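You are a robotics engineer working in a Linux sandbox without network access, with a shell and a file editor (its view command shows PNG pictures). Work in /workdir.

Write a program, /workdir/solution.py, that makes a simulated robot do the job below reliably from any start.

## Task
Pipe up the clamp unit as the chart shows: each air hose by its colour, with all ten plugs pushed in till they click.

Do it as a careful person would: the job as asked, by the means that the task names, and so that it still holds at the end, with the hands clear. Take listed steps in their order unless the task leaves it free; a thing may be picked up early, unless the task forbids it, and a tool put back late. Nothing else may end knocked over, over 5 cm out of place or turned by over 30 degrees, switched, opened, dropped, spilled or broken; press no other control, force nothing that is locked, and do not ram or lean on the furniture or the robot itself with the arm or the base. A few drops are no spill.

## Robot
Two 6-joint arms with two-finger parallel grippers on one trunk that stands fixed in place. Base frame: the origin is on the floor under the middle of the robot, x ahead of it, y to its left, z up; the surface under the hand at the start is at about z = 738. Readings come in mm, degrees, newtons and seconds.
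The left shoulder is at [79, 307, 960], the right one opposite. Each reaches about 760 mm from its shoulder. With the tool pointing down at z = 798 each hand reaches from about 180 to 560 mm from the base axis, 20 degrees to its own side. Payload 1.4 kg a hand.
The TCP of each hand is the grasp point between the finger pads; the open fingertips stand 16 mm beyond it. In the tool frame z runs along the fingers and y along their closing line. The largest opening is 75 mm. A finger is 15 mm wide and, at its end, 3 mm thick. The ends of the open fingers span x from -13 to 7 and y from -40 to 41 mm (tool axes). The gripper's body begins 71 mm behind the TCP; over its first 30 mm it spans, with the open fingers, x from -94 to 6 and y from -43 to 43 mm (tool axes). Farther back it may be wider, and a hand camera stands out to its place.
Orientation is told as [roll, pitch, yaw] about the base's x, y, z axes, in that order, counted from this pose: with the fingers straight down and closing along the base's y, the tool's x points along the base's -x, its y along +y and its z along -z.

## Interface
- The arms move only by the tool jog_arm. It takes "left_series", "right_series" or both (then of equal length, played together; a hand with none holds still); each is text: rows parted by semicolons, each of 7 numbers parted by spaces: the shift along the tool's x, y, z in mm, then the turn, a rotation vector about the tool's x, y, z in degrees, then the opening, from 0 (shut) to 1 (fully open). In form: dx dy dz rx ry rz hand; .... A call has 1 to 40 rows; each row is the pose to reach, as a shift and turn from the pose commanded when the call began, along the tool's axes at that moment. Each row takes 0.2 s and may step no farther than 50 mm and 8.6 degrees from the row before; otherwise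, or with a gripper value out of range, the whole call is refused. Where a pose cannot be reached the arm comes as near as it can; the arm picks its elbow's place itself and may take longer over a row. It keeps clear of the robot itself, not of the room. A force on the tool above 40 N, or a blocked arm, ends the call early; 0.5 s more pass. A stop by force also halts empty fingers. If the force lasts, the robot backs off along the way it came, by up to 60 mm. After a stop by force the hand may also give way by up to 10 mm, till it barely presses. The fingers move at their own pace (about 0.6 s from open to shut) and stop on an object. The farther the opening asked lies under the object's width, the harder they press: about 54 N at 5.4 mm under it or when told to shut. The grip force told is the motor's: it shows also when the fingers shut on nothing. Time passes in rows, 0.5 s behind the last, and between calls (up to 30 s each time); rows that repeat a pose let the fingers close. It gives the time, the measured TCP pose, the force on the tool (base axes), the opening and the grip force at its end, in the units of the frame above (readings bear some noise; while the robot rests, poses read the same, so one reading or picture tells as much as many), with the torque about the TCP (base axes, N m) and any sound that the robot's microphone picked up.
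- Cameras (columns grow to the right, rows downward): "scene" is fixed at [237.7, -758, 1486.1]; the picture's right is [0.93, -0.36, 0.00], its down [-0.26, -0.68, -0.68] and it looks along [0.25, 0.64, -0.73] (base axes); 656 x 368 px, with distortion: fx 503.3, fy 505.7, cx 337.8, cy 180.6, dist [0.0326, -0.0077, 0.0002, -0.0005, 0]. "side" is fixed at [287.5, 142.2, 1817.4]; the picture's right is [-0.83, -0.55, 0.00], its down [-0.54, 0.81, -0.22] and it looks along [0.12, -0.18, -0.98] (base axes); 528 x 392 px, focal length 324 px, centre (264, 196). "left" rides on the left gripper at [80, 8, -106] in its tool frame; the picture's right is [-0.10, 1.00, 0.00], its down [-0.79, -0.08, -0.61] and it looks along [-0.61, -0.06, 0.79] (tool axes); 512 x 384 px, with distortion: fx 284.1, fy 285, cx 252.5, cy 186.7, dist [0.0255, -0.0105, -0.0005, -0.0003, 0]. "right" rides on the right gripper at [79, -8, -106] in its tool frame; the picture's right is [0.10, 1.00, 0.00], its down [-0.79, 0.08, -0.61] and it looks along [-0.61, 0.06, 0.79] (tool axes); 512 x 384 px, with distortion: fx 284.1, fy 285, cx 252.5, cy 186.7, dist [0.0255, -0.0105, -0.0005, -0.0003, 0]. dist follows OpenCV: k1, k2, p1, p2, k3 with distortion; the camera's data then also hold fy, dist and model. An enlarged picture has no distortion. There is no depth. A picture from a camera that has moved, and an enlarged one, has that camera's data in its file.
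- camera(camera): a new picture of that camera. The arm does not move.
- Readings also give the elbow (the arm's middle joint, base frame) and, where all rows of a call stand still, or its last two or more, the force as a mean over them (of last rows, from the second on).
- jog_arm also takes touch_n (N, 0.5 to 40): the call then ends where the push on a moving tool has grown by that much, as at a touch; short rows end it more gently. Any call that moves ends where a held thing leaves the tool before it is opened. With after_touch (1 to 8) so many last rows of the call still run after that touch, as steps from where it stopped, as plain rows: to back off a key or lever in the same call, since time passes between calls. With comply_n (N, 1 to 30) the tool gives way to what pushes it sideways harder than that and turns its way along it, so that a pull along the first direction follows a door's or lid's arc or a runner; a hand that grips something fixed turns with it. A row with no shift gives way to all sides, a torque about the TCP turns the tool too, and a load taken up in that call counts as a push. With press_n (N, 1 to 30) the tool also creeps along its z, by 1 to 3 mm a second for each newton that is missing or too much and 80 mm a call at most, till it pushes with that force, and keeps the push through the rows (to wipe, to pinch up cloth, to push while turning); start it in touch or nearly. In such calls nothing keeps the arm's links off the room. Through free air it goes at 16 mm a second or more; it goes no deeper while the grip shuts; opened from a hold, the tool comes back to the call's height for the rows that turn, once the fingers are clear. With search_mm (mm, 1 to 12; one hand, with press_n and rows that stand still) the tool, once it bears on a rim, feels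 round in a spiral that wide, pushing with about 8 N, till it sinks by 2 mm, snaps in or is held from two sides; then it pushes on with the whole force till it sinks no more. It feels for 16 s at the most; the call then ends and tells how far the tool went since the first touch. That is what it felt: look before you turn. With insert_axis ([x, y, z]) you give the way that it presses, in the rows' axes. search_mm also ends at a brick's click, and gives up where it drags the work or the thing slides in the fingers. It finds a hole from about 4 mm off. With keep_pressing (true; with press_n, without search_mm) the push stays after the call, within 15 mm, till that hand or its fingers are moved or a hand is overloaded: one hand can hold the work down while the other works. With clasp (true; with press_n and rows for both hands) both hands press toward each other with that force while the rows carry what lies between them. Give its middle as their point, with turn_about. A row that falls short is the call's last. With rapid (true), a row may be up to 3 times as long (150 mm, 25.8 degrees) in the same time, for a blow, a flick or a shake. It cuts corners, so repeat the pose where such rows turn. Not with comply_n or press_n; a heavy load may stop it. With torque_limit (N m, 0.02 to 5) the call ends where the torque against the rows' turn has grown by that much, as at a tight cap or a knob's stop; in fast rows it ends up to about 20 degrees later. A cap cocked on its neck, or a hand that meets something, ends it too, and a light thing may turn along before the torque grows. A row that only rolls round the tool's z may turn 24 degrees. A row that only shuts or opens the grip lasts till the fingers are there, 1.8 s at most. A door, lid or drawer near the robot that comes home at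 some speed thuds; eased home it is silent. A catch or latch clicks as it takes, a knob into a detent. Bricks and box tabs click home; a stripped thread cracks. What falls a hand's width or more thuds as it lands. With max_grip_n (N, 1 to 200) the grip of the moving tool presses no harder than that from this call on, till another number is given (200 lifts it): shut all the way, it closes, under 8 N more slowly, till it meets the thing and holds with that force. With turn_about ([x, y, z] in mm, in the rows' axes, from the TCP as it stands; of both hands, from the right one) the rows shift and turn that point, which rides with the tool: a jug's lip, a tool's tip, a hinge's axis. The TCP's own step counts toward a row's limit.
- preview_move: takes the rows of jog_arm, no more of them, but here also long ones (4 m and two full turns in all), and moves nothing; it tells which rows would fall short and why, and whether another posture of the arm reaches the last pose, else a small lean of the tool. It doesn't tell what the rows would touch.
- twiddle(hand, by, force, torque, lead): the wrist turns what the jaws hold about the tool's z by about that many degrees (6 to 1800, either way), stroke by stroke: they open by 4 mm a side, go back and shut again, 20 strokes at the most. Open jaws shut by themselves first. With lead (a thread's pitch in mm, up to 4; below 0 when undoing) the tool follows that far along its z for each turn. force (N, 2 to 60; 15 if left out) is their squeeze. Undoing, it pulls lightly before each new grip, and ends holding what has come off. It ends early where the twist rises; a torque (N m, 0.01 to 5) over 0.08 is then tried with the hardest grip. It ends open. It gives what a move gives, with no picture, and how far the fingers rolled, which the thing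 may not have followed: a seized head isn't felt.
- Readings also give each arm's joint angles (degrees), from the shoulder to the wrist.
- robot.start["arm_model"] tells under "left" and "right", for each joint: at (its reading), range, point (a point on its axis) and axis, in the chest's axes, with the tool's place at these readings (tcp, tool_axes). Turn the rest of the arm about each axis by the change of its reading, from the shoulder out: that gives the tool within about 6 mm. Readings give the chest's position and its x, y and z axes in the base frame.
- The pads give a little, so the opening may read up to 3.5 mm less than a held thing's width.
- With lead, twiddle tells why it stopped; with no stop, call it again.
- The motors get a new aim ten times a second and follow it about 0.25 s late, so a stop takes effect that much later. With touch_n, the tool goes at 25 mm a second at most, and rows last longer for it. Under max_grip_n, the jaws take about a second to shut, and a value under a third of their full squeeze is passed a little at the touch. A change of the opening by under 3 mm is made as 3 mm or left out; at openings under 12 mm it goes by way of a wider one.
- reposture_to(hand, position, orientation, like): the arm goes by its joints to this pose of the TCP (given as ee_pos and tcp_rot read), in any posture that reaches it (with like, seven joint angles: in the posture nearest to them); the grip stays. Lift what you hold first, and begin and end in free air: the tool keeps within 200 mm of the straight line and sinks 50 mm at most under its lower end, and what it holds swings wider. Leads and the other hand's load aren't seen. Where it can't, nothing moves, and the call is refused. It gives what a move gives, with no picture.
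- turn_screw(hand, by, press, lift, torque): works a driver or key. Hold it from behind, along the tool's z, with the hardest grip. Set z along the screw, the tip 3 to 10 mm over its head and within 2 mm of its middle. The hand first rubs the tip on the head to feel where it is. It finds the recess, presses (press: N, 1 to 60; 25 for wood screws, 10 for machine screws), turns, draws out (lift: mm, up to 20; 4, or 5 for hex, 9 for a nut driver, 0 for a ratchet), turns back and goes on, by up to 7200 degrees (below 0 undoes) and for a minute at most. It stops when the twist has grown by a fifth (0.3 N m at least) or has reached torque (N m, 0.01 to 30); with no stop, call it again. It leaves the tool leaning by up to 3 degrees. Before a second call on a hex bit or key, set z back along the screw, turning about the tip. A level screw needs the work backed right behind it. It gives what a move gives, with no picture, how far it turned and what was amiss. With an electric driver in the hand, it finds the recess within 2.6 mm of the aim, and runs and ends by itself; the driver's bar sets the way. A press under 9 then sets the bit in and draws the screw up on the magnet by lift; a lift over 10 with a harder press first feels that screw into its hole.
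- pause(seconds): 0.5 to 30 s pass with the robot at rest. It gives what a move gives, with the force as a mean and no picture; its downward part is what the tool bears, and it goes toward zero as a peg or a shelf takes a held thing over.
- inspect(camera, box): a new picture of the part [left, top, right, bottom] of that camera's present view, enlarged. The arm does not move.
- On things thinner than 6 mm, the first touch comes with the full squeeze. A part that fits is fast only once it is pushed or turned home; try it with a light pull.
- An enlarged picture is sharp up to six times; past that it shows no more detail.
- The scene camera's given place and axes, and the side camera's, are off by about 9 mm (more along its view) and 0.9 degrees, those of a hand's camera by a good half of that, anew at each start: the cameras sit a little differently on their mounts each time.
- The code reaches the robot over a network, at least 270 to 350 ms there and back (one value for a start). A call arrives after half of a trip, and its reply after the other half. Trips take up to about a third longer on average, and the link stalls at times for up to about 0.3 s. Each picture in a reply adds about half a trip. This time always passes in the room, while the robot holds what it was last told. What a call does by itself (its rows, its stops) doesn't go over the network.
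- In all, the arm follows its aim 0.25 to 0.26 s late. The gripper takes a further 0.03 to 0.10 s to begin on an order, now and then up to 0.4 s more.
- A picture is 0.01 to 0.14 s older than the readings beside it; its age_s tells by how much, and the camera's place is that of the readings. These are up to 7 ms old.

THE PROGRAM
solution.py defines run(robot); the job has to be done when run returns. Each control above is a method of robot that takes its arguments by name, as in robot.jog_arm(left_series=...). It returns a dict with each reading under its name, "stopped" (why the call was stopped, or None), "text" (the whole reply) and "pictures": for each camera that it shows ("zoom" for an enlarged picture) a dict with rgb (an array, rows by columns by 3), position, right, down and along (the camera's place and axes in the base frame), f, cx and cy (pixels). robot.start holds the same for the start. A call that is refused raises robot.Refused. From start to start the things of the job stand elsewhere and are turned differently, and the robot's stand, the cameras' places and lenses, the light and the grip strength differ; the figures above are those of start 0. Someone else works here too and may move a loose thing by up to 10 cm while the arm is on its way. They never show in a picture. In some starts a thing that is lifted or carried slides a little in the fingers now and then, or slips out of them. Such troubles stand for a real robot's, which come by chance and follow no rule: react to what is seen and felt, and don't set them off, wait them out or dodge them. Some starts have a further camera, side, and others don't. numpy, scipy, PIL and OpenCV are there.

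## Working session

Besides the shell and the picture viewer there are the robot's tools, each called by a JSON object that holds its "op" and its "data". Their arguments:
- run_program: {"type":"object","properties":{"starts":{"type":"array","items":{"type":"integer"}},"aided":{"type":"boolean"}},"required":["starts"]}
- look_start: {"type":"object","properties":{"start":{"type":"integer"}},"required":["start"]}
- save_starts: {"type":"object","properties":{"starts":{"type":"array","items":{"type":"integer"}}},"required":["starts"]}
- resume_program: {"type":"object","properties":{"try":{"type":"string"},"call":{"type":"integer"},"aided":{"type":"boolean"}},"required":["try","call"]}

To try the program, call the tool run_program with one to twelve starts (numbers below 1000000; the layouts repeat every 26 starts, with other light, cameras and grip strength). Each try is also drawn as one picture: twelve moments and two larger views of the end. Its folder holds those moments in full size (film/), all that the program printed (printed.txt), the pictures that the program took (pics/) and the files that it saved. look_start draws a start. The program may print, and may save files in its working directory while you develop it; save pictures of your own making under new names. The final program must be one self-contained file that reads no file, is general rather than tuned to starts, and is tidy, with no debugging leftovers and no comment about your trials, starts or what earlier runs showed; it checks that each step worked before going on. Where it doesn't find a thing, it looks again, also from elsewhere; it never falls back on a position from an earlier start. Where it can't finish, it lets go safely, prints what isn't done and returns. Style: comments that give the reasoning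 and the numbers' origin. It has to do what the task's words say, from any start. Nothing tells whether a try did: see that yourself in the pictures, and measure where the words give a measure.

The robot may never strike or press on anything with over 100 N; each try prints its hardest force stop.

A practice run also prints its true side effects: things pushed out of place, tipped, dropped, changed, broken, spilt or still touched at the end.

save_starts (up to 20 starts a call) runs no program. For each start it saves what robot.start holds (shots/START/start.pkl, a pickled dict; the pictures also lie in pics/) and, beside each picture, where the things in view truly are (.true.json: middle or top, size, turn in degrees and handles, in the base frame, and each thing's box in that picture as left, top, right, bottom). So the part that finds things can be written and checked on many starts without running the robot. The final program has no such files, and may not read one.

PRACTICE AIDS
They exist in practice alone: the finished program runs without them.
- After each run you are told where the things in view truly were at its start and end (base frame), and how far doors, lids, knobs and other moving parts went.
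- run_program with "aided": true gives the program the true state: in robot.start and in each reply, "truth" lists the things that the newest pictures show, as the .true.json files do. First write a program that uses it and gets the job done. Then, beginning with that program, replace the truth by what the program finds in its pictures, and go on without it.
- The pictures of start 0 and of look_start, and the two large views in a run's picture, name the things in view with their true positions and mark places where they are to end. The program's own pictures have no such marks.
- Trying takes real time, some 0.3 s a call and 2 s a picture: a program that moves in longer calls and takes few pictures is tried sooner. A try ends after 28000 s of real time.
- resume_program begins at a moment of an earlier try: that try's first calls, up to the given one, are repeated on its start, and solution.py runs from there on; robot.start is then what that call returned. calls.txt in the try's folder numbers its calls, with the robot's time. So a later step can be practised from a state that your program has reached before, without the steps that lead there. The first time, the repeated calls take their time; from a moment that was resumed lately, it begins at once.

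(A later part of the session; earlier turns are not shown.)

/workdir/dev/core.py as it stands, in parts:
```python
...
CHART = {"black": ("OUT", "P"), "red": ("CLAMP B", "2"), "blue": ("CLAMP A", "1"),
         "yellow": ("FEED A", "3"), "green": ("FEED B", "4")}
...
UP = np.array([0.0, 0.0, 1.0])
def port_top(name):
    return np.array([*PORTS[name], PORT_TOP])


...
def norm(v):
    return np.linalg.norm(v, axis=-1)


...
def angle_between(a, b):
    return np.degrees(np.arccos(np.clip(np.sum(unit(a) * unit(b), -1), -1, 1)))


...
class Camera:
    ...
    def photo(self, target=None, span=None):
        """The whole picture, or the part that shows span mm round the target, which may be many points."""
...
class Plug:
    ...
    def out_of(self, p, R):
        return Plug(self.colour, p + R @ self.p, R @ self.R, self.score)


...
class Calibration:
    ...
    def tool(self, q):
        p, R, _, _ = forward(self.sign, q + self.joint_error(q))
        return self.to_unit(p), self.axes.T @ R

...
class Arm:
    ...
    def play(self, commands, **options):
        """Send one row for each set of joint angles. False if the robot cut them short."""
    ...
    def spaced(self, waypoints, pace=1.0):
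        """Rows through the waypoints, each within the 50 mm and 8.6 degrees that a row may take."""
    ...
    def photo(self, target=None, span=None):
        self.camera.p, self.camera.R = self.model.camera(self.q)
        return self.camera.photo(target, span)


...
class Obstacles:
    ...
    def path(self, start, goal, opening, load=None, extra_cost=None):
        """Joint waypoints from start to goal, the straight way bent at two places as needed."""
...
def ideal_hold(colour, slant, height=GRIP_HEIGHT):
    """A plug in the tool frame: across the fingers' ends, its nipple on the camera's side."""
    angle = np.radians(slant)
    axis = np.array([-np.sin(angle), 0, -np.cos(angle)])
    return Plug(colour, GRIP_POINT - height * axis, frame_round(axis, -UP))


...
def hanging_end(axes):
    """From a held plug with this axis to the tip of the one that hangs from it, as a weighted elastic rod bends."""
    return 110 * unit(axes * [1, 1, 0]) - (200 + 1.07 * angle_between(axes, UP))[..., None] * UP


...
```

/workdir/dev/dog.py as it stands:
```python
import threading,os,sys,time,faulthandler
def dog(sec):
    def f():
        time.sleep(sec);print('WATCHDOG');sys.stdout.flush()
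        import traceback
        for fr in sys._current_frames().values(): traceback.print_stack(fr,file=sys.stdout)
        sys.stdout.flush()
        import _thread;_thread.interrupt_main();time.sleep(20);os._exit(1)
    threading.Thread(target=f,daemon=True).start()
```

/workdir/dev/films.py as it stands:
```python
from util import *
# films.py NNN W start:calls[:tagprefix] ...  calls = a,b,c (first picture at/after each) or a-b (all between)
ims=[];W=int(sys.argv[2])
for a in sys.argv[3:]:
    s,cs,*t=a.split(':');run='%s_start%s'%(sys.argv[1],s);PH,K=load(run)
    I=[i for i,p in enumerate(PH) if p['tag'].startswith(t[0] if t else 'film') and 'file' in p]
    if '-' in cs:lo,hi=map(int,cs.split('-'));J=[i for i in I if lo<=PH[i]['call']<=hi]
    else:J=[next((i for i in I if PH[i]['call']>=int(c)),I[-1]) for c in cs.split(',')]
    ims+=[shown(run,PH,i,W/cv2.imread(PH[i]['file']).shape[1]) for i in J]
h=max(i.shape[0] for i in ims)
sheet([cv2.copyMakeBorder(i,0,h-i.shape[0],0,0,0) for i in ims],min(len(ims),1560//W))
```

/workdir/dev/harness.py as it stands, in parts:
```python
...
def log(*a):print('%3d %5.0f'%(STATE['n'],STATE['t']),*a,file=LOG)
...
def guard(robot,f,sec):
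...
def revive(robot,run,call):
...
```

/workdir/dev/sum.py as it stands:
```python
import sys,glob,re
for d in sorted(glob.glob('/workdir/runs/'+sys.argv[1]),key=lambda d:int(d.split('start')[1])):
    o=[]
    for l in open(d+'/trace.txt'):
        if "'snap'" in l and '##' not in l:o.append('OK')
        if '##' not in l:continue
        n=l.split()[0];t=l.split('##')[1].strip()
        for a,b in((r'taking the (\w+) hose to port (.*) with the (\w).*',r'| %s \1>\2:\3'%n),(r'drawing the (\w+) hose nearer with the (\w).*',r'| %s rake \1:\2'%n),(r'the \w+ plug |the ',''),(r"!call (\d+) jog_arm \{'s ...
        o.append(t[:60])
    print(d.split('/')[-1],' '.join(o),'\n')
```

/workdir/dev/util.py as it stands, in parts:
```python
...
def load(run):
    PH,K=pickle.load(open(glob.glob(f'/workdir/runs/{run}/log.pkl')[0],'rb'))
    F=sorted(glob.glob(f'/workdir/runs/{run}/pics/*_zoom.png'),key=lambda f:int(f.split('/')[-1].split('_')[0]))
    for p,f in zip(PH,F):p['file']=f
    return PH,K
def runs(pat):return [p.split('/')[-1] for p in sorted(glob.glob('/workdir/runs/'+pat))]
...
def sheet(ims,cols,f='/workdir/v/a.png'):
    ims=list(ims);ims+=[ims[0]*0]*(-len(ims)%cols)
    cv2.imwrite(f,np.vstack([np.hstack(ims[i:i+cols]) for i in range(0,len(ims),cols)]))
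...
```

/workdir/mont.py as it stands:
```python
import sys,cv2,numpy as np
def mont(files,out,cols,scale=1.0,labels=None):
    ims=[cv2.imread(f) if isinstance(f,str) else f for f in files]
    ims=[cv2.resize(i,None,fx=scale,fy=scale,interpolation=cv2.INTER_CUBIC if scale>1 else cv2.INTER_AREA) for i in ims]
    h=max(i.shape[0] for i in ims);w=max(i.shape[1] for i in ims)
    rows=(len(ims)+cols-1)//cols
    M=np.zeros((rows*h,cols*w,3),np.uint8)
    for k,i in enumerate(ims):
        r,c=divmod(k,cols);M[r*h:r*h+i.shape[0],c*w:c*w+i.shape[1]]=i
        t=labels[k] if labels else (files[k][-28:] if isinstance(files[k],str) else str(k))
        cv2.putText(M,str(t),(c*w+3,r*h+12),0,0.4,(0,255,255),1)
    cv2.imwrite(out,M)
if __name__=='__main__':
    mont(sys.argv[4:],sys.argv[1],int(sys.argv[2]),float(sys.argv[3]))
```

```bash
cd /workdir/dev; cp -r ../src ../v/src032; python3 sum.py '032_*' | sed 's/shifting \([a-z]*\) hose with \(.\)[a-z]* arm/S:\1:\2/g; s/drawing \([a-z]*\) hose nearer with \(.\)[a-z]* arm/R:\1:\2/g' | cut -c1-1500
```

```text
032_start2 S:green:r | 98 green>4:r OK | 154 green>FB:r OK | 205 yellow>3:l thud@216 OK | 290 yellow>FA:r OK STOP338(force on tool passed i) right arm was stopped on its way | 348 black>P:l OK | 398 black>OUT:r OK | 442 red>2:l OK | 510 red>CB:r is not seen where it was | 543 red>CB:r is not seen where it was | 577 red>CB:r is not seen where it was | 611 red>CB:r is not seen where it was | 651 red>CB:r is not seen where it was S:red:l is not seen where it was | 719 red>CB:r is not seen where it was | 756 red>CB:r is not seen where it was | 793 red>CB:l is not seen where it was | 824 red>CB:l is not seen where it was | 855 red>CB:r is not seen where it was | 892 red>CB:r is not seen where it was | 930 red>CB:r is not seen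 where it was | 966 red>CB:l is not seen where it was S:red:l is not seen where it was | 1031 red>CB:r is not seen where it was not done: red into CB, blue into CA, blue into 1 

032_start4 S:black:l | 120 black>P:l OK | 181 black>OUT:l OK S:red:l | 286 red>2:l OK | 349 red>CB:l OK S:blue:l | 456 blue>1:l STOP495(arm was blocked; comma) did not click in port 1 | 514 blue>CA:l OK | 567 rake yellow:r S:yellow:r | 627 yellow>3:r OK | 678 yellow>FA:r OK | 731 rake green:r S:green:r fingers do not get round green plug S:green:r fingers do not get round green plug | 802 rake green:r S:green:r | 841 green>4:r OK | 884 green>FB:r OK all ten plugs have clicked in 

032_start7 | 71 black>P:r OK | 126 black>OUT:l OK | 173 yellow>3:r OK | 229 yellow>FA:r fingers do not get round yellow plug | 260 yellow>FA:r OK | 308 green>4:r OK | 363 green>FB:r OK S:red:r | 437 red>2:l OK | 485 red>CB:r OK | 527 blue>1:l OK | 570 blue>CA:l OK all ten plugs have clicked in 

032_start8 | 63 blue>1:l fingers do not get round blue plug | 98 blue>1:r cannot be set in as it is held | 132 blue>1:l did not click in port 1 OK | 241 blue>CA:r OK | 297 red>2:r OK | 358 red>CB:l did not click in port CB did not click in port CB did not click in port CB does not go into port CB | 475 red>CB:r fingers do not get round red plug S:red:l | 536 red>CB:r OK | 597 green>FB:r OK | 680 black>P:r OK | 729 black>OUT:l did not click in port OUT did not click in port OUT something keeps from port OUT does not go into port OUT | 927 black>OUT:r fingers do not get round black plug not done: black into OUT, yellow into FA, yellow into 3, gre TIME UP 

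032_start12 S:black:l | 111 black>P:l OK | 167 black>OUT:l OK S:yellow:l | 257 yellow>3:l STOP274(arm was blocked; comma) STOP277(arm was blocked; comma) thud@279 left arm was stopped on its way !call 280 jog_arm {'left hand out of reach, approached as fa left arm was stopped on its way STOP282(arm was blocked; comma) left arm was stopped on its way !call 284 jog_arm {'left hand out of reach, approached as fa left arm was stopped on its way | 303 rake red:r S:red:l | 364 red>2:l OK | 410 red>CB:l OK S:yellow:l no room for left arm to lift hose S:blue:l fingers do not get round blue plug S:yellow:l | 568 yellow>3:l !call 586 jog_arm {'left hand out of reach, approached as fa STOP589(arm was blocked; comma) thud@591 left arm was stopped on its way !call 592 jog_arm {'left hand out of reach, approached as fa left arm was stopped on its way S:yellow:l no room for left arm to lift hose S:blue:l | 664 blue>1:l OK | 711 blue>CA:l OK | 749 rake yellow:l | 770 yellow>3:l OK | 817 yellow>FA:l cannot be set in as it is held | 847 yellow>FA:l is not seen where it was | 906 yellow>FA:l cannot be set in as it is held | 974 yellow>FA:l fingers do not get round yellow plug | 999 yellow>FA:l cannot be set in as it is held | 1025 yellow>FA:r cannot be taken as it lies | 1036 yellow>FA:l cannot be set in as it is held S:yellow:r cannot be taken as it lies | 1079 yellow>FA:l cannot be set in as it is held | 1109 yellow>FA:l TIME UP 

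032_start14 | 65 black>P:l fingers do not get round black plug | 98 black>P:l is not seen where it was S:black:l | 157 black>P:l OK | 207 black>OUT:l OK S:red:l | 293 red>2:l OK | 351 red>CB:l OK S:blue:l | 429 blue>1:l OK | 478 blue>CA:l OK S:yellow:l | 565 yellow>3:l OK | 631 yellow>FA:r OK | 677 rake green:r | 691 rake green:r | 704 rake green:l S:green:l fingers do not get round green plug S:green:l | 772 green>4:l OK | 814 green>FB:r OK all ten plugs have clicked in 

032_start17 S:black:r | 99 black>P:r OK | 153 black>OUT:r OK S:red:r fingers do not get round red plug | 232 rake yellow:l S:blue:r | 314 rake yellow:l | 343 red>2:r OK | 407 red>CB:l OK | 467 blue>1:r cannot be taken as it lies | 502 blue>1:r OK | 559 blue>CA:l OK | 608 rake yellow:r | 624 rake green:r S:yellow:r | 673 yellow>3:r OK | 714 yellow>FA:r OK S:green:r | 785 green>4:r OK | 824 green>FB:r OK all ten plugs have clicked in 

032_start20 | 68 black>P:r OK | 141 black>OUT:r OK S:red:r no room for right arm to lift hose S:red:r | 267 red>2:r OK S:red:l | 367 red>CB:l OK S:yellow:l | 452 yellow>3:l OK | 506 yellow>FA:r OK S:blue:l fingers do not get round blue plug | 594 rake green:r | 614 green>4:r OK | 669 green>FB:r OK S:blue:l | 739 blue>1:l OK | 789 blue>CA:l OK all ten plugs have clicked in 

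032_start21 | 72 black>P:r OK | 127 black>OUT:l OK | 177 yellow>3:r OK | 226 yellow>FA:r OK | 271 red>2:r OK | 318 red>CB:l OK | 358 blue>1:l OK | 401 blue>CA:l OK | 439 green>4:r OK | 482 green>FB:r fingers do not get round green plug S:green:r is not seen where it was | 513 green>FB:r is not seen where it was STOP522(force on tool passed i) right arm was stopped on its way STOP524(force on tool passed i) right arm was stopped on its way STOP526(force on tool passed i) right arm was stopped on its way STOP528(force on tool passed i) right arm was stopped on its way STOP530(force on tool passed i) right arm was stopped on its way STOP532(force on tool passed i) right arm was stopped on its way STOP534(force on tool passed i) right arm was stopped on its way STOP536(force on tool passed i) right arm was stopped on its way STOP538(force on tool passed i) right arm was stopped on its way STOP540(force on tool passed i) right arm was stopped on its way STOP542(force on tool passed i) right arm was stopped on its way STOP544(force on tool passed i) right arm was stopped on its way STOP546(force on tool passed i) right arm was stopped on its way STOP548(force on tool passed i) right arm was stopped on its way not done: green into FB 

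032_start24 S:yellow:l | 135 black>P:l OK | 204 black>OUT:l OK S:red:r | 287 red>2:r OK | 350 red>CB:l OK S:yellow:l | 439 yellow>3:l OK | 489 yellow>FA:r OK | 532 blue>1:l OK | 582 blue>CA:l OK S:green:r | 649 green>4:r OK | 688 green>FB:r OK all ten plugs have clicked in 

032_start102 | 92 green>4:r OK | 155 green>FB:r something keeps from port FB something keeps from port FB OK | 259 yellow>3:r OK S:black:r | 374 blue>1:r cannot be set in as it is held | 424 blue>1:r OK | 501 blue>CA:r OK | 561 red>2:r cannot be set in as it is held | 600 yellow>FA:r cannot be taken as it lies | 613 yellow>FA:r cannot be taken as it lies | 626 yellow>FA:r cannot be taken as it lies | 639 yellow>FA:r cannot be taken as it lies | 652 yellow>FA:r cannot be taken as it lies S:yellow:r fingers do not get round yellow plug | 703 yellow>FA:r fingers do not hold yellow plug: they are 0.0 mm apart | 735 yellow>FA:r fingers do not hold yellow plug: they are 0.0 mm apart | 766 red>2:r OK S:red:r is not seen where it was | 844 red>CB:r cannot be set in as it is held | 873 red>CB:r cannot be set in as it is held | 898 red>CB:r cannot be set in as it is held | 929 red>CB:r cannot be set in as it is held | 954 red>CB:r cannot be set in as it is held | 976 red>CB:r cannot be set in as it is held | 1009 red>CB:r OK S:yellow:r fingers do not get round yellow plug S:yellow:r fingers do not get round yellow plug S:yellow:r fingers do not get round yellow plug S:yellow:r is not seen where it was S:yellow:r cannot be taken as it lies S:yellow:r cannot be taken as it lies | 1166 black>P:r TIME UP 

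032_start119 | 63 red>2:l OK | 115 red>CB:l OK | 160 yellow>3:l OK | 224 yellow>FA:l cannot be taken as it lies S:yellow:l fingers do not get round yellow plug | 275 yellow>FA:l cannot be set in as it is held | 302 yellow>FA:l OK | 347 blue>1:l OK | 401 blue>CA:l OK | 440 green>4:l OK | 501 green>FB:l green hose holds hand back | 528 green>FB:l OK S:black:l | 611 black>P:l OK | 665 black>OUT:l OK all ten plugs have clicked in 
```

```bash
cd /workdir/dev; cat > tr.sh <<'E'
#!/bin/bash
# tr.sh RUN start from to [exclude-regex]
awk -v a=$3 -v b=$4 '$1>=a && $1<=b' /workdir/runs/$1_start$2/trace.txt | grep -v "${5:-XXXX}" | sed 's/  */ /g; s/\. / /g; s/\.\]/]/g; s/\[ /[/g' | cut -c1-${W:-170}
E
chmod +x tr.sh; ./tr.sh 032 4 478 500 "hold\|creep"; echo; ./tr.sh 032 21 481 528 "creep"; python3 films.py 032 390 21:482,495,505,513,521,530 21:492,505,517:look
```

```text
480 822 move enter<set_in<handle 1 l [48 30 125 -23 139 29] [-21 89 74] err [-2.8 1.2 -2.4]
481 822 port [-1.2 -0.5 -0.5] f0.83 TIP [-1.3 2.2 6.9] lean [0.4 0.4] F [-0.2 -0.4 2.5]
483 826 port [-0.6 0.1 -0.7] f0.82 TIP [-0.2 0.5 1.9] lean [0.4 0.5] F [-2.2 1.8 2.4]
485 830 port [-0.5 0.6 -0.7] f0.75 TIP [1.3 -1.3 5.4] lean [0.1 0.9] F [-1.2 1.9 2.1]
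487 835 press 4 True F [1.6 -1.4 6.2] tip z -4.9 lean 1.1
488 835 port [-1.7 -0.9 -2.5] f0.71 TIP [-1 0.7 -2.3] lean [0.8 -0 ] F [1.3 -1.6 6.2]
489 838 press 8 True F [1.3 -1.2 8.3] tip z -8.6 lean 1.5
490 839 press 12 True F [2.3 -1.5 12.3] tip z -13.8 lean 2.1
491 841 press 16 True F [2.5 -1.5 18 ] tip z -17.6 lean 2.5
492 843 press 19 True F [1.5 0.1 22.4] tip z -19.7 lean 2.7
493 845 press 22 True F [1.4 -0.4 23.7] tip z -23.9 lean 3.0
494 847 press 25 True F [2.1 -0.9 26.3] tip z -25.1 lean 3.2
495 849 ## !call 495 jog_arm {'stopped': 'stopped in row 5 (left hand): the arm was blocked; the commanded pose is now the measured one'}
496 850 press 28 False F [-1 1 -0.3] tip z -9.2 lean 2.7
497 853 press 10 True F [0.1 0.1 13.1] tip z -13.9 lean 3.0
498 855 press 3 True F [-0.4 -1.1 6.7] tip z -11.1 lean 3.0
499 857 press 0 True F [-0.8 -0.1 0.9] tip z -8.7 lean 2.9
499 857 ## the blue plug did not click in port 1
500 859 move lift<set_in<handle 1 l [46 30 126 -24 135 30] [-21 89 63] err [-0.4 -0.2 -26.3]

481 866 survey green ['p[173.4 -8.3 23.6] tilt 25 az 26 s0.69']
482 866 choose cost 39/39 op 38 [-3 -0 11.5] [7 53 99 4 30 -106] [173 -8 24] {}
482 866 ## taking the green hose to port FEED B with the right arm
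484 876 move go<approach<handle 3 r [4 47 101 13 29 -112] [164 -45 56] err [5.3 0.7 0.3]
485 876 look #245 p[171.8 -5.9 23.9] tilt 26 az 27 s0.94 in tool [-21.9 -1.2 -32.3]
486 879 move approach<handle<step 1 r [6 50 100 8 29 -109] [168 -29 43] err [1.5 -1 3.3]
488 879 look #247 p[171.9 -5.8 23.4] tilt 25 az 26 s0.91 in tool [-9 -1.1 -16.8]
490 883 look #248 p[171.3 0.8 23.5] tilt 26 az 30 s0.92 in tool [-5.6 -1.3 -4.6]
492 886 look #249 p[170.1 11.5 23.8] tilt 27 az 32 s0.84 in tool [-11.2 -0.3 -2.5]
494 889 look #250 p[156.7 32.9 24.1] tilt 27 az 47 s0.89 in tool [-23.1 -11.8 -3.1]
496 892 look #251 p[137.8 54.3 24.5] tilt 25 az 55 s0.89 in tool [-24.4 -17.6 -2.4]
498 895 look #252 p[129.2 70.5 28.6] tilt 27 az 45 s0.85 in tool [-21.6 -7.8 0.2]
500 898 look #253 p[130.3 81.3 33.1] tilt 29 az 46 s0.86 in tool [-30 -4.8 -0.1]
502 903 move let_go<handle<step 1 r [12 42 110 -3 34 -100] [144 9 68] err [1.2 0.8 -0.7]
502 903 ## the fingers do not get round the green plug
503 911 move go<park<survey 3 r [25 -52 122 80 90 -0] [-208 -152 301] err [-1.8 -0.7 1.2]
504 911 survey green ['p[133.2 60.4 23.9] tilt 26 az 52 s0.65']
505 911 choose cost 85/67 op 26 [-3 -0 11.5] [12 48 97 15 20 -70] [133 60 24] p[141.4 -260.5 33 ] tilt 45 az -50 s0.00 {}
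505 911 ## shifting the green hose with the right arm
507 920 move go<approach<handle 3 r [9 44 93 30 19 -78] [117 10 110] err [-0.5 4.9 1.1]
510 926 move let_go<handle<step 1 r [4 44 86 52 19 -93] [120 -28 136] err [-1 -1.4 0.1]
510 926 ## the green plug is not seen where it was
511 932 move go<park<survey 3 r [27 -51 121 80 91 1] [-209 -150 305] err [-2.8 1.2 4.8]
512 932 survey green ['p[132.2 61.9 23.8] tilt 26 az 53 s0.66']
513 932 choose cost 214/214 op 43 [-3 0 11.5] [43 70 50 66 137 95] [132 62 24] {}
513 932 ## taking the green hose to port FEED B with the right arm
515 942 move go<approach<handle 3 r [46 69 44 76 137 97] [111 85 66] err [-5.3 2.2 -2.1]
516 942 look #259 p[132.8 62.1 24 ] tilt 26 az 54 s0.51 in tool [-27.8 3.1 -29.2]
517 946 move approach<handle<step 1 r [43 68 50 67 133 93] [123 75 45] err [-0.3 0.6 -2.5]
521 952 move let_go<handle<step 1 r [43 66 44 75 133 93] [120 76 85] err [-1.8 0.4 -4.3]
521 952 ## the green plug is not seen where it was
522 955 ## !call 522 jog_arm {'stopped': 'stopped in row 7 (right hand): the force on the tool passed its limit at 40 N (the readings are from after the stop); the comman
523 956 move go<park<survey 3 r [39 56 53 63 124 77] [142 73 117] err [348.1 224.9 -182.7]
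523 956 ## the right arm was stopped on its way
524 959 ## !call 524 jog_arm {'stopped': 'stopped in row 6 (right hand): the force on the tool passed its limit at 40 N (the readings are from after the stop); the comman
525 960 move go<park<survey 3 r [35 52 65 47 112 68] [150 77 97] err [355.4 228 -203.2]
525 960 ## the right arm was stopped on its way
526 963 ## !call 526 jog_arm {'stopped': 'stopped in row 6 (right hand): the force on the tool passed its limit at 48 N (the readings are from after the stop); the comman
527 964 move go<park<survey 3 r [34 52 66 44 109 66] [155 79 95] err [361.3 230.5 -205 ]
527 964 ## the right arm was stopped on its way
528 967 ## !call 528 jog_arm {'stopped': 'stopped in row 5 (right hand): the force on the tool passed its limit at 40 N (the readings are from after the stop); the comman
```

View /workdir/v/a.png

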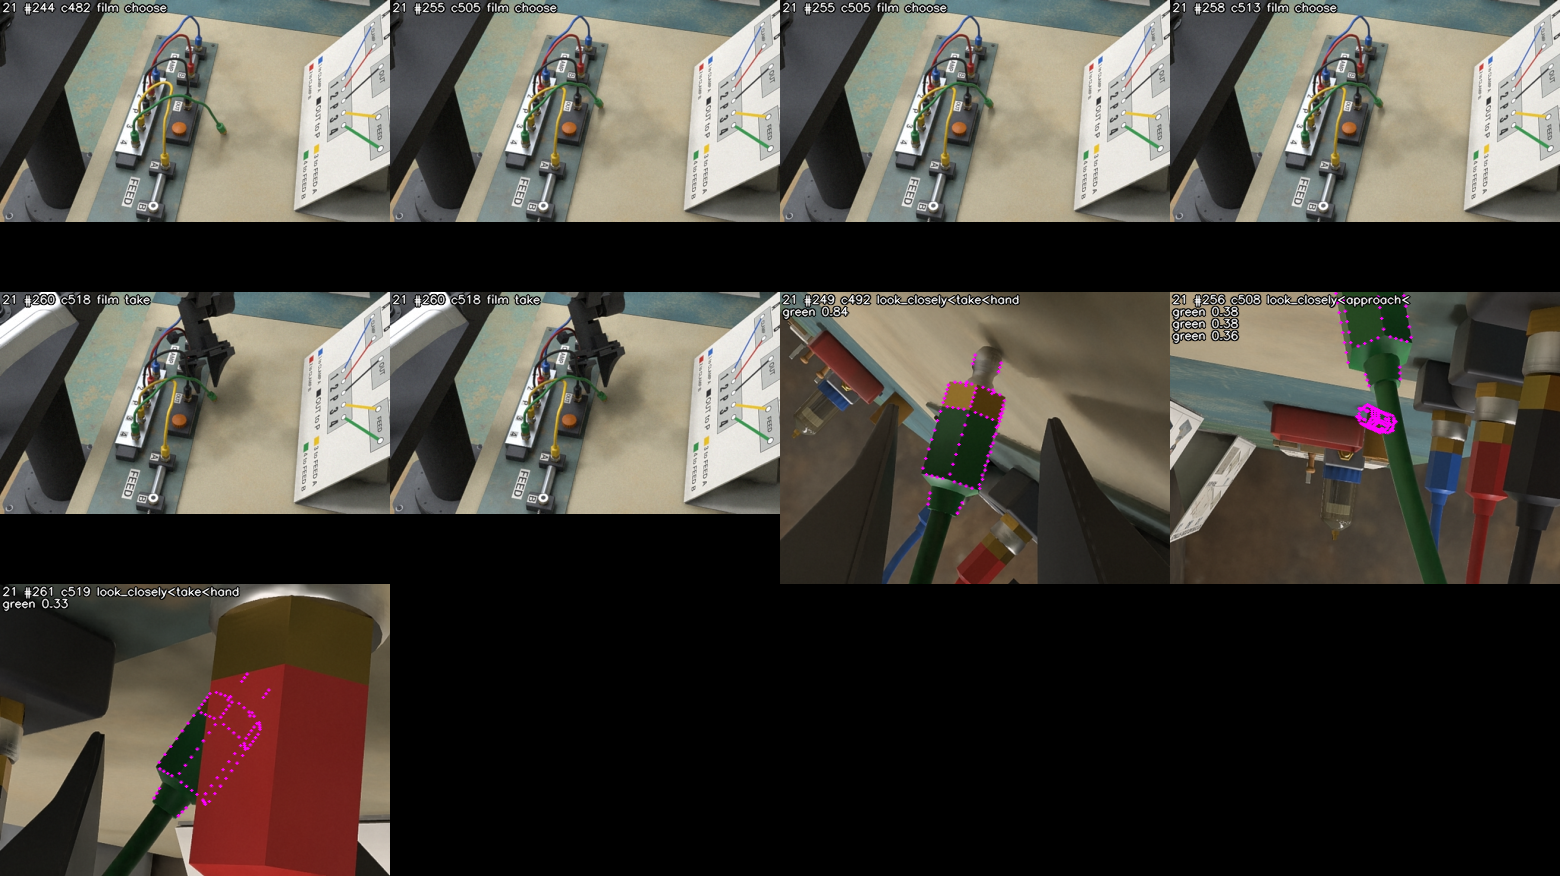

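```bash
cd /workdir/dev; cat > t_land.py <<'E'
from util import *
az=lambda v:np.degrees(np.arctan2(v[1],v[0]))
for run in runs(sys.argv[1]):
    PH,K=load(run);seen=set();o=[]
    for j0,j in zip(K['jobs'],K['jobs'][1:]):
        new=j['seated']-j0['seated']
        for c,ps in CHART.items():
            if len(new&set(ps))==1 and len(j['seated']&set(ps))==1:
                f=list(new)[0];C=[x for x in K['calls'] if j0['n']<x['n']<j['n'] and 'carry' in x['tag']];h=ideal_hold(c,58)
                W=[h.out_of(*K[x['side']].tool(x['q'])) for x in C];k=next(i for i,w in enumerate(W) if w.p[2]<115);w=W[max(k-1,0)]
                e=w.p+hanging_end(w.axis)-port_top(f)*[1,1,0];side=az(-K[C[k]['side']].tool(C[k]['q'])[1][:,2])
                t='%s%s h%.0f lean%.0f>%.0f aim%.0f'%(f[0]+f[-1:][:len(f)>1],C[0]['side'][0],side,angle_between(w.axis,UP),az(w.axis),az(e))
                if j['loose'][c]:p=j['loose'][c][0];d=p.p-port_top(f);t+=' GOT%+.0f r%.0f t%.0f'%(az(d)-az(e),norm(d[:2]),angle_between(p.axis,UP))
                o.append(t)
    print(run[9:],' | '.join(o))
E
python3 t_land.py '032_*'
```

```text
102 4r h140 lean40>-34 aim-20 GOT+3 r228 t44 | 3r h152 lean35>-34 aim-35 GOT-9 r12 t54 | 1r h160 lean44>-10 aim-10 GOT+5 r232 t45 | 2r h164 lean44>-9 aim-0 GOT-4 r235 t71
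119 2l h-172 lean37>50 aim32 GOT-18 r238 t48 | 3l h-168 lean33>-39 aim-50 GOT+14 r219 t81 | 1l h-168 lean35>48 aim51 GOT-15 r234 t44 | 4l h-180 lean35>-26 aim-47 GOT+4 r233 t49 | Pl h-180 lean43>25 aim20 GOT-2 r241 t51
12 Pl h-169 lean41>55 aim45 GOT+11 r227 t46 | 2l h124 lean40>55 aim49 GOT-36 r198 t37 | 1l h136 lean48>67 aim53 GOT-55 r192 t25 | 3l h-169 lean32>-82 aim-52 GOT+96 r193 t31
14 Pl h112 lean48>36 aim29 GOT-52 r210 t38 | 2l h-168 lean39>51 aim40 GOT-17 r221 t47 | 1l h128 lean39>62 aim53 GOT+7 r229 t46 | 3l h-172 lean35>-79 aim-53 GOT+1 r228 t60 | 4l h-173 lean29>-90 aim-55 GOT+22 r213 t42
17 Pr h140 lean33>-40 aim-24 GOT+7 r239 t49 | 2r h143 lean27>73 aim35 GOT+5 r201 t28 | 1r h152 lean24>89 aim45 GOT-38 r194 t24 | 3r h168 lean41>-61 aim-50 GOT+27 r247 t56 | 4r h172 lean48>-64 aim-52 GOT+18 r232 t44
2 4r h-52 lean39>13 aim33 GOT+16 r226 t50 | 3l h56 lean41>-32 aim-38 GOT-8 r219 t41 | Pl h52 lean36>-16 aim-16 GOT-24 r225 t45 | 2l h60 lean38>-33 aim-34 GOT-15 r194 t36
20 Pr h139 lean38>-35 aim-6 GOT-1 r241 t52 | 2r h148 lean20>46 aim44 GOT-8 r237 t50 | 3l h-164 lean24>-95 aim-51 GOT+4 r230 t47 | 4r h173 lean47>-66 aim-53 GOT+14 r231 t45 | 1l h-172 lean40>66 aim53 GOT-27 r229 t43
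21 Pr h140 lean37>55 aim38 GOT-8 r226 t46 | 3r h-120 lean46>-62 aim-50 GOT+34 r206 t39 | 2r h144 lean41>73 aim50 GOT-5 r223 t46 | 1l h108 lean50>20 aim-9 GOT+34 r213 t35 | 4r h-116 lean55>-58 aim-51 GOT+77 r193 t25
24 Pl h-176 lean42>52 aim38 GOT-13 r213 t39 | 2r h151 lean26>30 aim50 GOT-24 r230 t52 | 3l h-172 lean29>-96 aim-53 GOT-4 r237 t47 | 1l h124 lean40>60 aim52 GOT-5 r222 t46 | 4r h-120 lean52>-49 aim-49 GOT+22 r212 t36
4 Pl h-164 lean39>47 aim15 GOT-8 r233 t47 | 2l h-168 lean43>61 aim54 GOT-27 r204 t39 | 1l h-168 lean43>58 aim53 GOT-34 r217 t40 | 3r h172 lean47>-65 aim-52 GOT+40 r229 t52 | 4r h-124 lean39>-60 aim-54 GOT+52 r192 t23
7 Pr h-80 lean46>31 aim24 GOT+17 r212 t39 | 3r h-96 lean44>-28 aim-26 GOT+19 r203 t87 | 4r h-108 lean42>-56 aim-50 GOT+54 r187 t27 | 2l h92 lean51>22 aim22 GOT-42 r189 t28 | 1l h84 lean40>8 aim-9 GOT-15 r189 t23
8 1l h43 lean34>-12 aim-24 GOT-35 r235 t50 | 2r h-64 lean36>48 aim47 GOT+9 r234 t47 | FBr h97 lean39>-66 aim-49 | Pr h-72 lean42>24 aim24 GOT+29 r234 t46
```

```bash
cd /workdir/dev; python3 films.py 032 390 2:455,463,510 2:512:look 8:615,680 102:110,155,275,330,600,844 12:817,847 12:820,910:look
```

```text
(no output)
```

View /workdir/v/a.png

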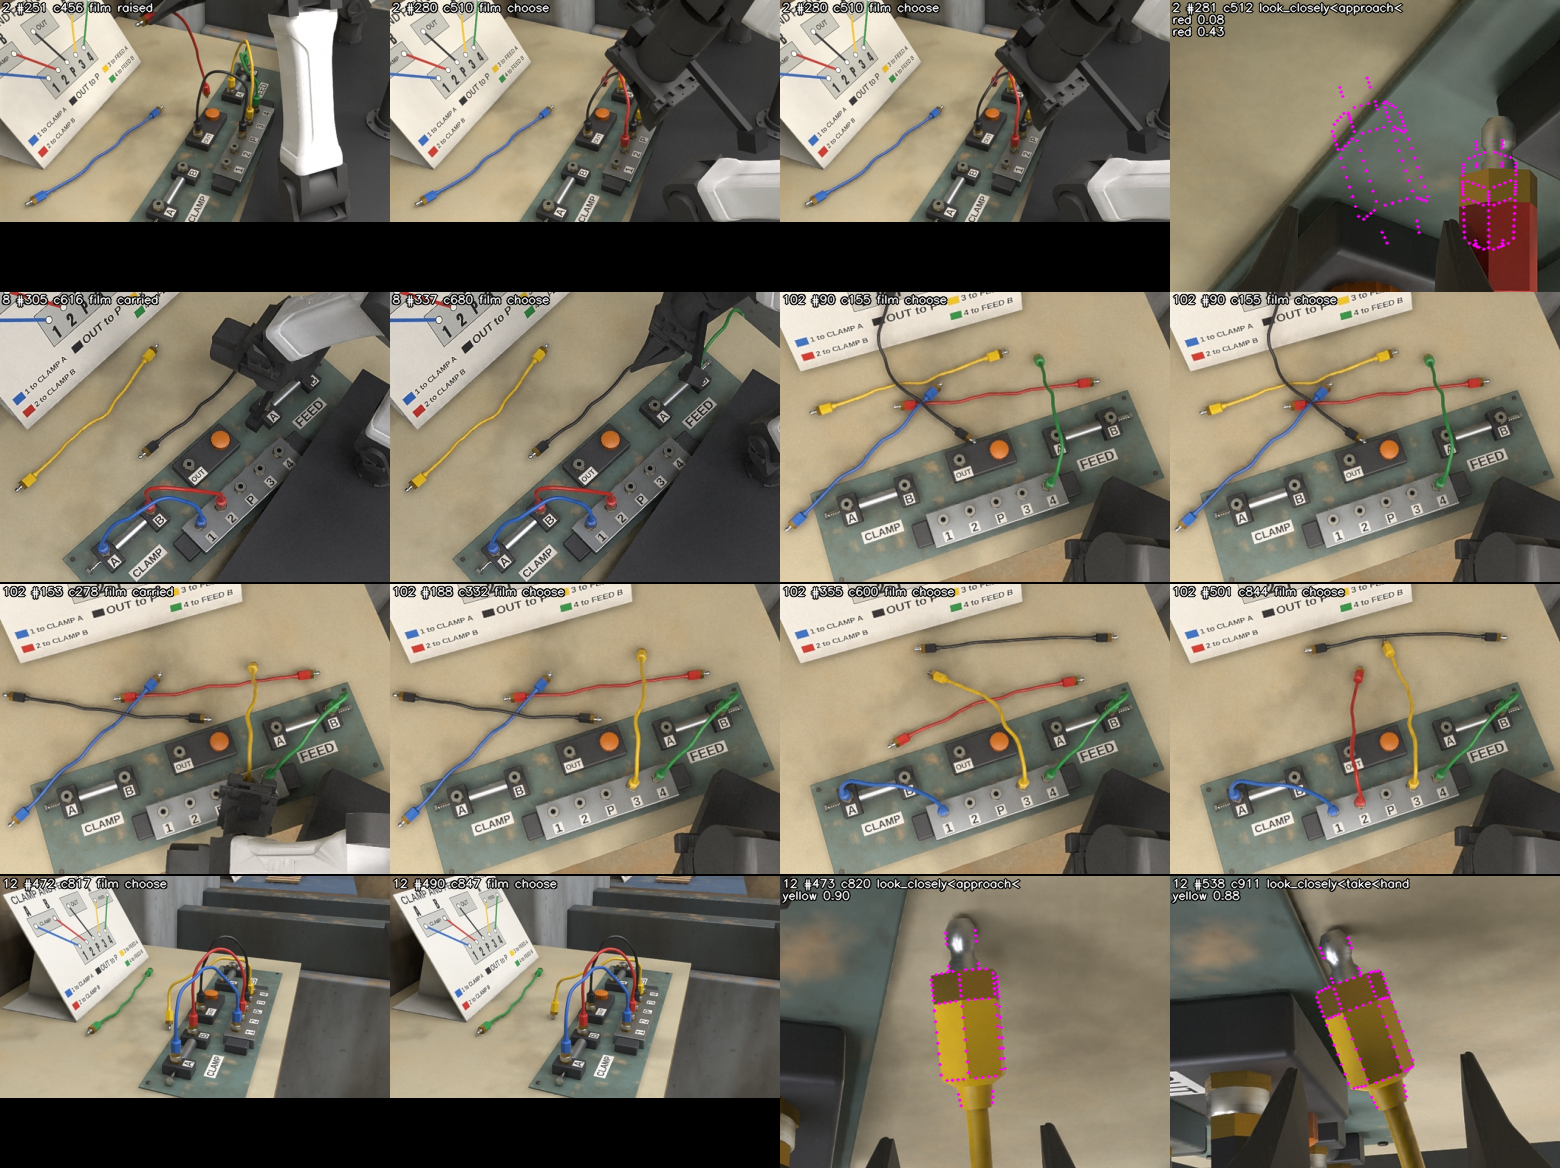

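```bash
cd /workdir/dev; ./tr.sh 032 21 448 462 "creep\|hold\|look"; ./tr.sh 032 12 782 792 "creep\|hold\|look"; cat > ../solution.py <<'E'
import sys;sys.path.insert(0,'/workdir/dev')
import harness,core,pickle,numpy as np
def f(r,keep):
    run='032_start21';K=pickle.load(open('/workdir/runs/%s/log.pkl'%run,'rb'))[1]
    n0=[c['n'] for c in K['calls'] if 'raise_hose' in c['tag'] and 445<c['n']<460][-1]
    job=harness.revive(r,run,n0);arm=job.arms[1];arm.command=[c for c in K['calls'] if c['n']==n0][0]['cmd'][-1]*0+arm.command
    C=[c for c in K['calls'] if 'carry' in c['tag'] and n0<c['n']<n0+8]
    for c,n in zip(C,(3,5)):
        for part in np.array_split(c['cmd'],n):
            arm.play(arm.spaced(list(part)))
            for w in job.watchers:harness.STATE['tag']='film x';w.photo(np.array([110,-100,120.]),520)
def run(robot):harness.guard(robot,f,400)
E
```

```text
452 800 move raise_hose<set_in<handle 3 r [23 41 42 77 118 -97] [211 -110 329] err [0.8 -0.3 -1.7]
456 816 move go<carry<set_in 3 r [-20 13 110 33 16 -5] [64 -168 271] err [1.4 -1.2 -2.3]
457 825 move go<carry<set_in 3 r [-3 7 148 -6 38 -50] [-2 -103 109] err [2.5 -0.8 0.5]
460 829 move enter<set_in<handle 1 r [-3 14 151 -18 36 -50] [-4 -102 81] err [1 -0.3 0.2]
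461 829 port [-0.6 0.9 0.3] f0.82 TIP [0.5 -2 8.8] lean [0.4 0.1] F [0.1 -1.1 2.9]
785 1475 move go<carry<set_in 3 l [38 49 38 54 112 -12] [92 -87 253] err [-3.4 -0.1 -4.1]
786 1481 move go<carry<set_in 1 l [47 27 115 -3 137 40] [-17 -50 107] err [1.2 -1.4 -2.2]
789 1485 move enter<set_in<handle 1 l [47 31 117 -9 138 40] [-17 -51 81] err [0.9 -2.2 -0.1]
790 1485 port [-1.5 -1.3 -0.5] f0.81 TIP [1.8 -1.4 9.4] lean [0.3 0.4] F [1.5 -0.7 2.1]
792 1489 port [-1 -1.3 -0.5] f0.84 TIP [0.7 -0.9 3.3] lean [0.4 1 ] F [-1.2 3.6 2.3]
```

{"op": "resume_program", "data": {"try": "032_start21", "call": 452}}

```text
start 21: the program ran to its end; ended at 837 s after 30 calls; force stops 0; side effects: ah green hose b is still touched; picture: runs/033_start21/film.png
truly, at the start (base frame, mm): black air hose middle [507.0, -174.0, 736.0]; black hose plug middle [504.0, -8.0, 739.0], turned 11.0 degrees; black hose plug middle [512.0, -340.0, 739.0], turned 17.0 degrees; blue air hose middle [445.0, 182.0, 753.0]; blue hose plug middle [477.0, 342.0, 739.0], turned -6.0 degrees; blue hose plug middle [373.0, 35.0, 760.0], turned 147.0 degrees; red air hose middle [586.0, -166.0, 736.0]; red hose plug middle [582.0, 0.0, 739.0], turned 7.0 degrees; red hose plug middle [591.0, -332.0, 739.0], turned 17.0 degrees; yellow air hose middle [629.0, -115.0, 740.0]; yellow hose plug middle [676.0, 44.0, 739.0], turned -16.0 degrees; yellow hose plug middle [572.0, -272.0, 740.0], turned 161.0 degrees; green air hose middle [649.0, -123.0, 736.0]; green hose plug middle [649.0, 43.0, 739.0], turned -1.0 degrees; green hose plug middle [648.0, -289.0, 739.0], turned -1.0 degrees; bronze element middle [432.0, 418.0, 753.0], turned -89.0 degrees
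truly, at the end (base frame, mm): black air hose middle [400.0, -83.0, 868.0]; black hose plug middle [442.0, -61.0, 777.0], turned -82.0 degrees; black hose plug middle [355.0, -99.0, 777.0], turned 142.0 degrees; blue air hose middle [393.0, 62.0, 861.0]; blue hose plug middle [354.0, -7.0, 778.0], turned 49.0 degrees; blue hose plug middle [425.0, 138.0, 777.0], turned -9.0 degrees; red air hose middle [394.0, -11.0, 866.0]; red hose plug middle [427.0, 38.0, 777.0], turned -61.0 degrees; red hose plug middle [354.0, -53.0, 777.0], turned 145.0 degrees; yellow air hose middle [397.0, -171.0, 862.0]; yellow hose plug middle [433.0, -232.0, 777.0], turned 151.0 degrees; yellow hose plug middle [356.0, -145.0, 777.0], turned -151.0 degrees; green air hose middle [446.0, -150.0, 864.0]; green hose plug middle [533.0, -115.0, 751.0], turned 149.0 degrees; green hose plug middle [361.0, -194.0, 827.0], turned -86.0 degrees; bronze element middle [432.0, 418.0, 753.0], turned -89.0 degrees
seated 8 sim 836 cpu 0 real 91 pics 16
```

```bash
cd /workdir/dev; cat > t.py <<'E'
from util import *
F=sorted(glob.glob('/workdir/runs/033_start21/pics/*_zoom.png'),key=lambda f:int(f.split('/')[-1].split('_')[0]))[-16:]
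sheet([cv2.resize(cv2.imread(f),(390,250)) for f in F[::2]+F[1::2]],4)
PH,K=load('032_start21');az=lambda v:np.degrees(np.arctan2(v[1],v[0]))
for c,n in zip([c for c in K['calls'] if c['n'] in(456,457)],(3,5)):
    for part in np.array_split(c['cmd'],n):
        p,R=K['right'].tool(part[-1]);w=ideal_hold('red',58).out_of(p,R);print(part[-1].round(),w.p.round(),'lean %.0f>%.0f hand %.0f'%(angle_between(w.axis,UP),az(w.axis),az(-R[:,2])))
E
python3 t.py
```

```text
[  8.  34.  53.  73.  84. -67.] [ 180. -158.  274.] lean 47>91 hand -156
[ -5.  22.  77.  62.  47. -33.] [ 115. -137.  275.] lean 25>-9 hand -116
[-20.  12. 110.  32.  14.  -5.] [  67. -156.  280.] lean 55>-59 hand -118
[-19.   3. 122.  29.  29. -18.] [  39. -162.  226.] lean 36>-54 hand -124
[-17.  -5. 133.  20.  35. -31.] [  24. -162.  203.] lean 18>-55 hand -129
[-15. -12. 142.  10.  37. -45.] [  19. -157.  195.] lean 5>-154 hand -132
[ -9.  -2. 147.   1.  38. -50.] [  14. -127.  143.] lean 4>-172 hand -124
[ -2.   7. 149.  -7.  38. -51.] [ -1. -92.  96.] lean 0>-139 hand -116
```

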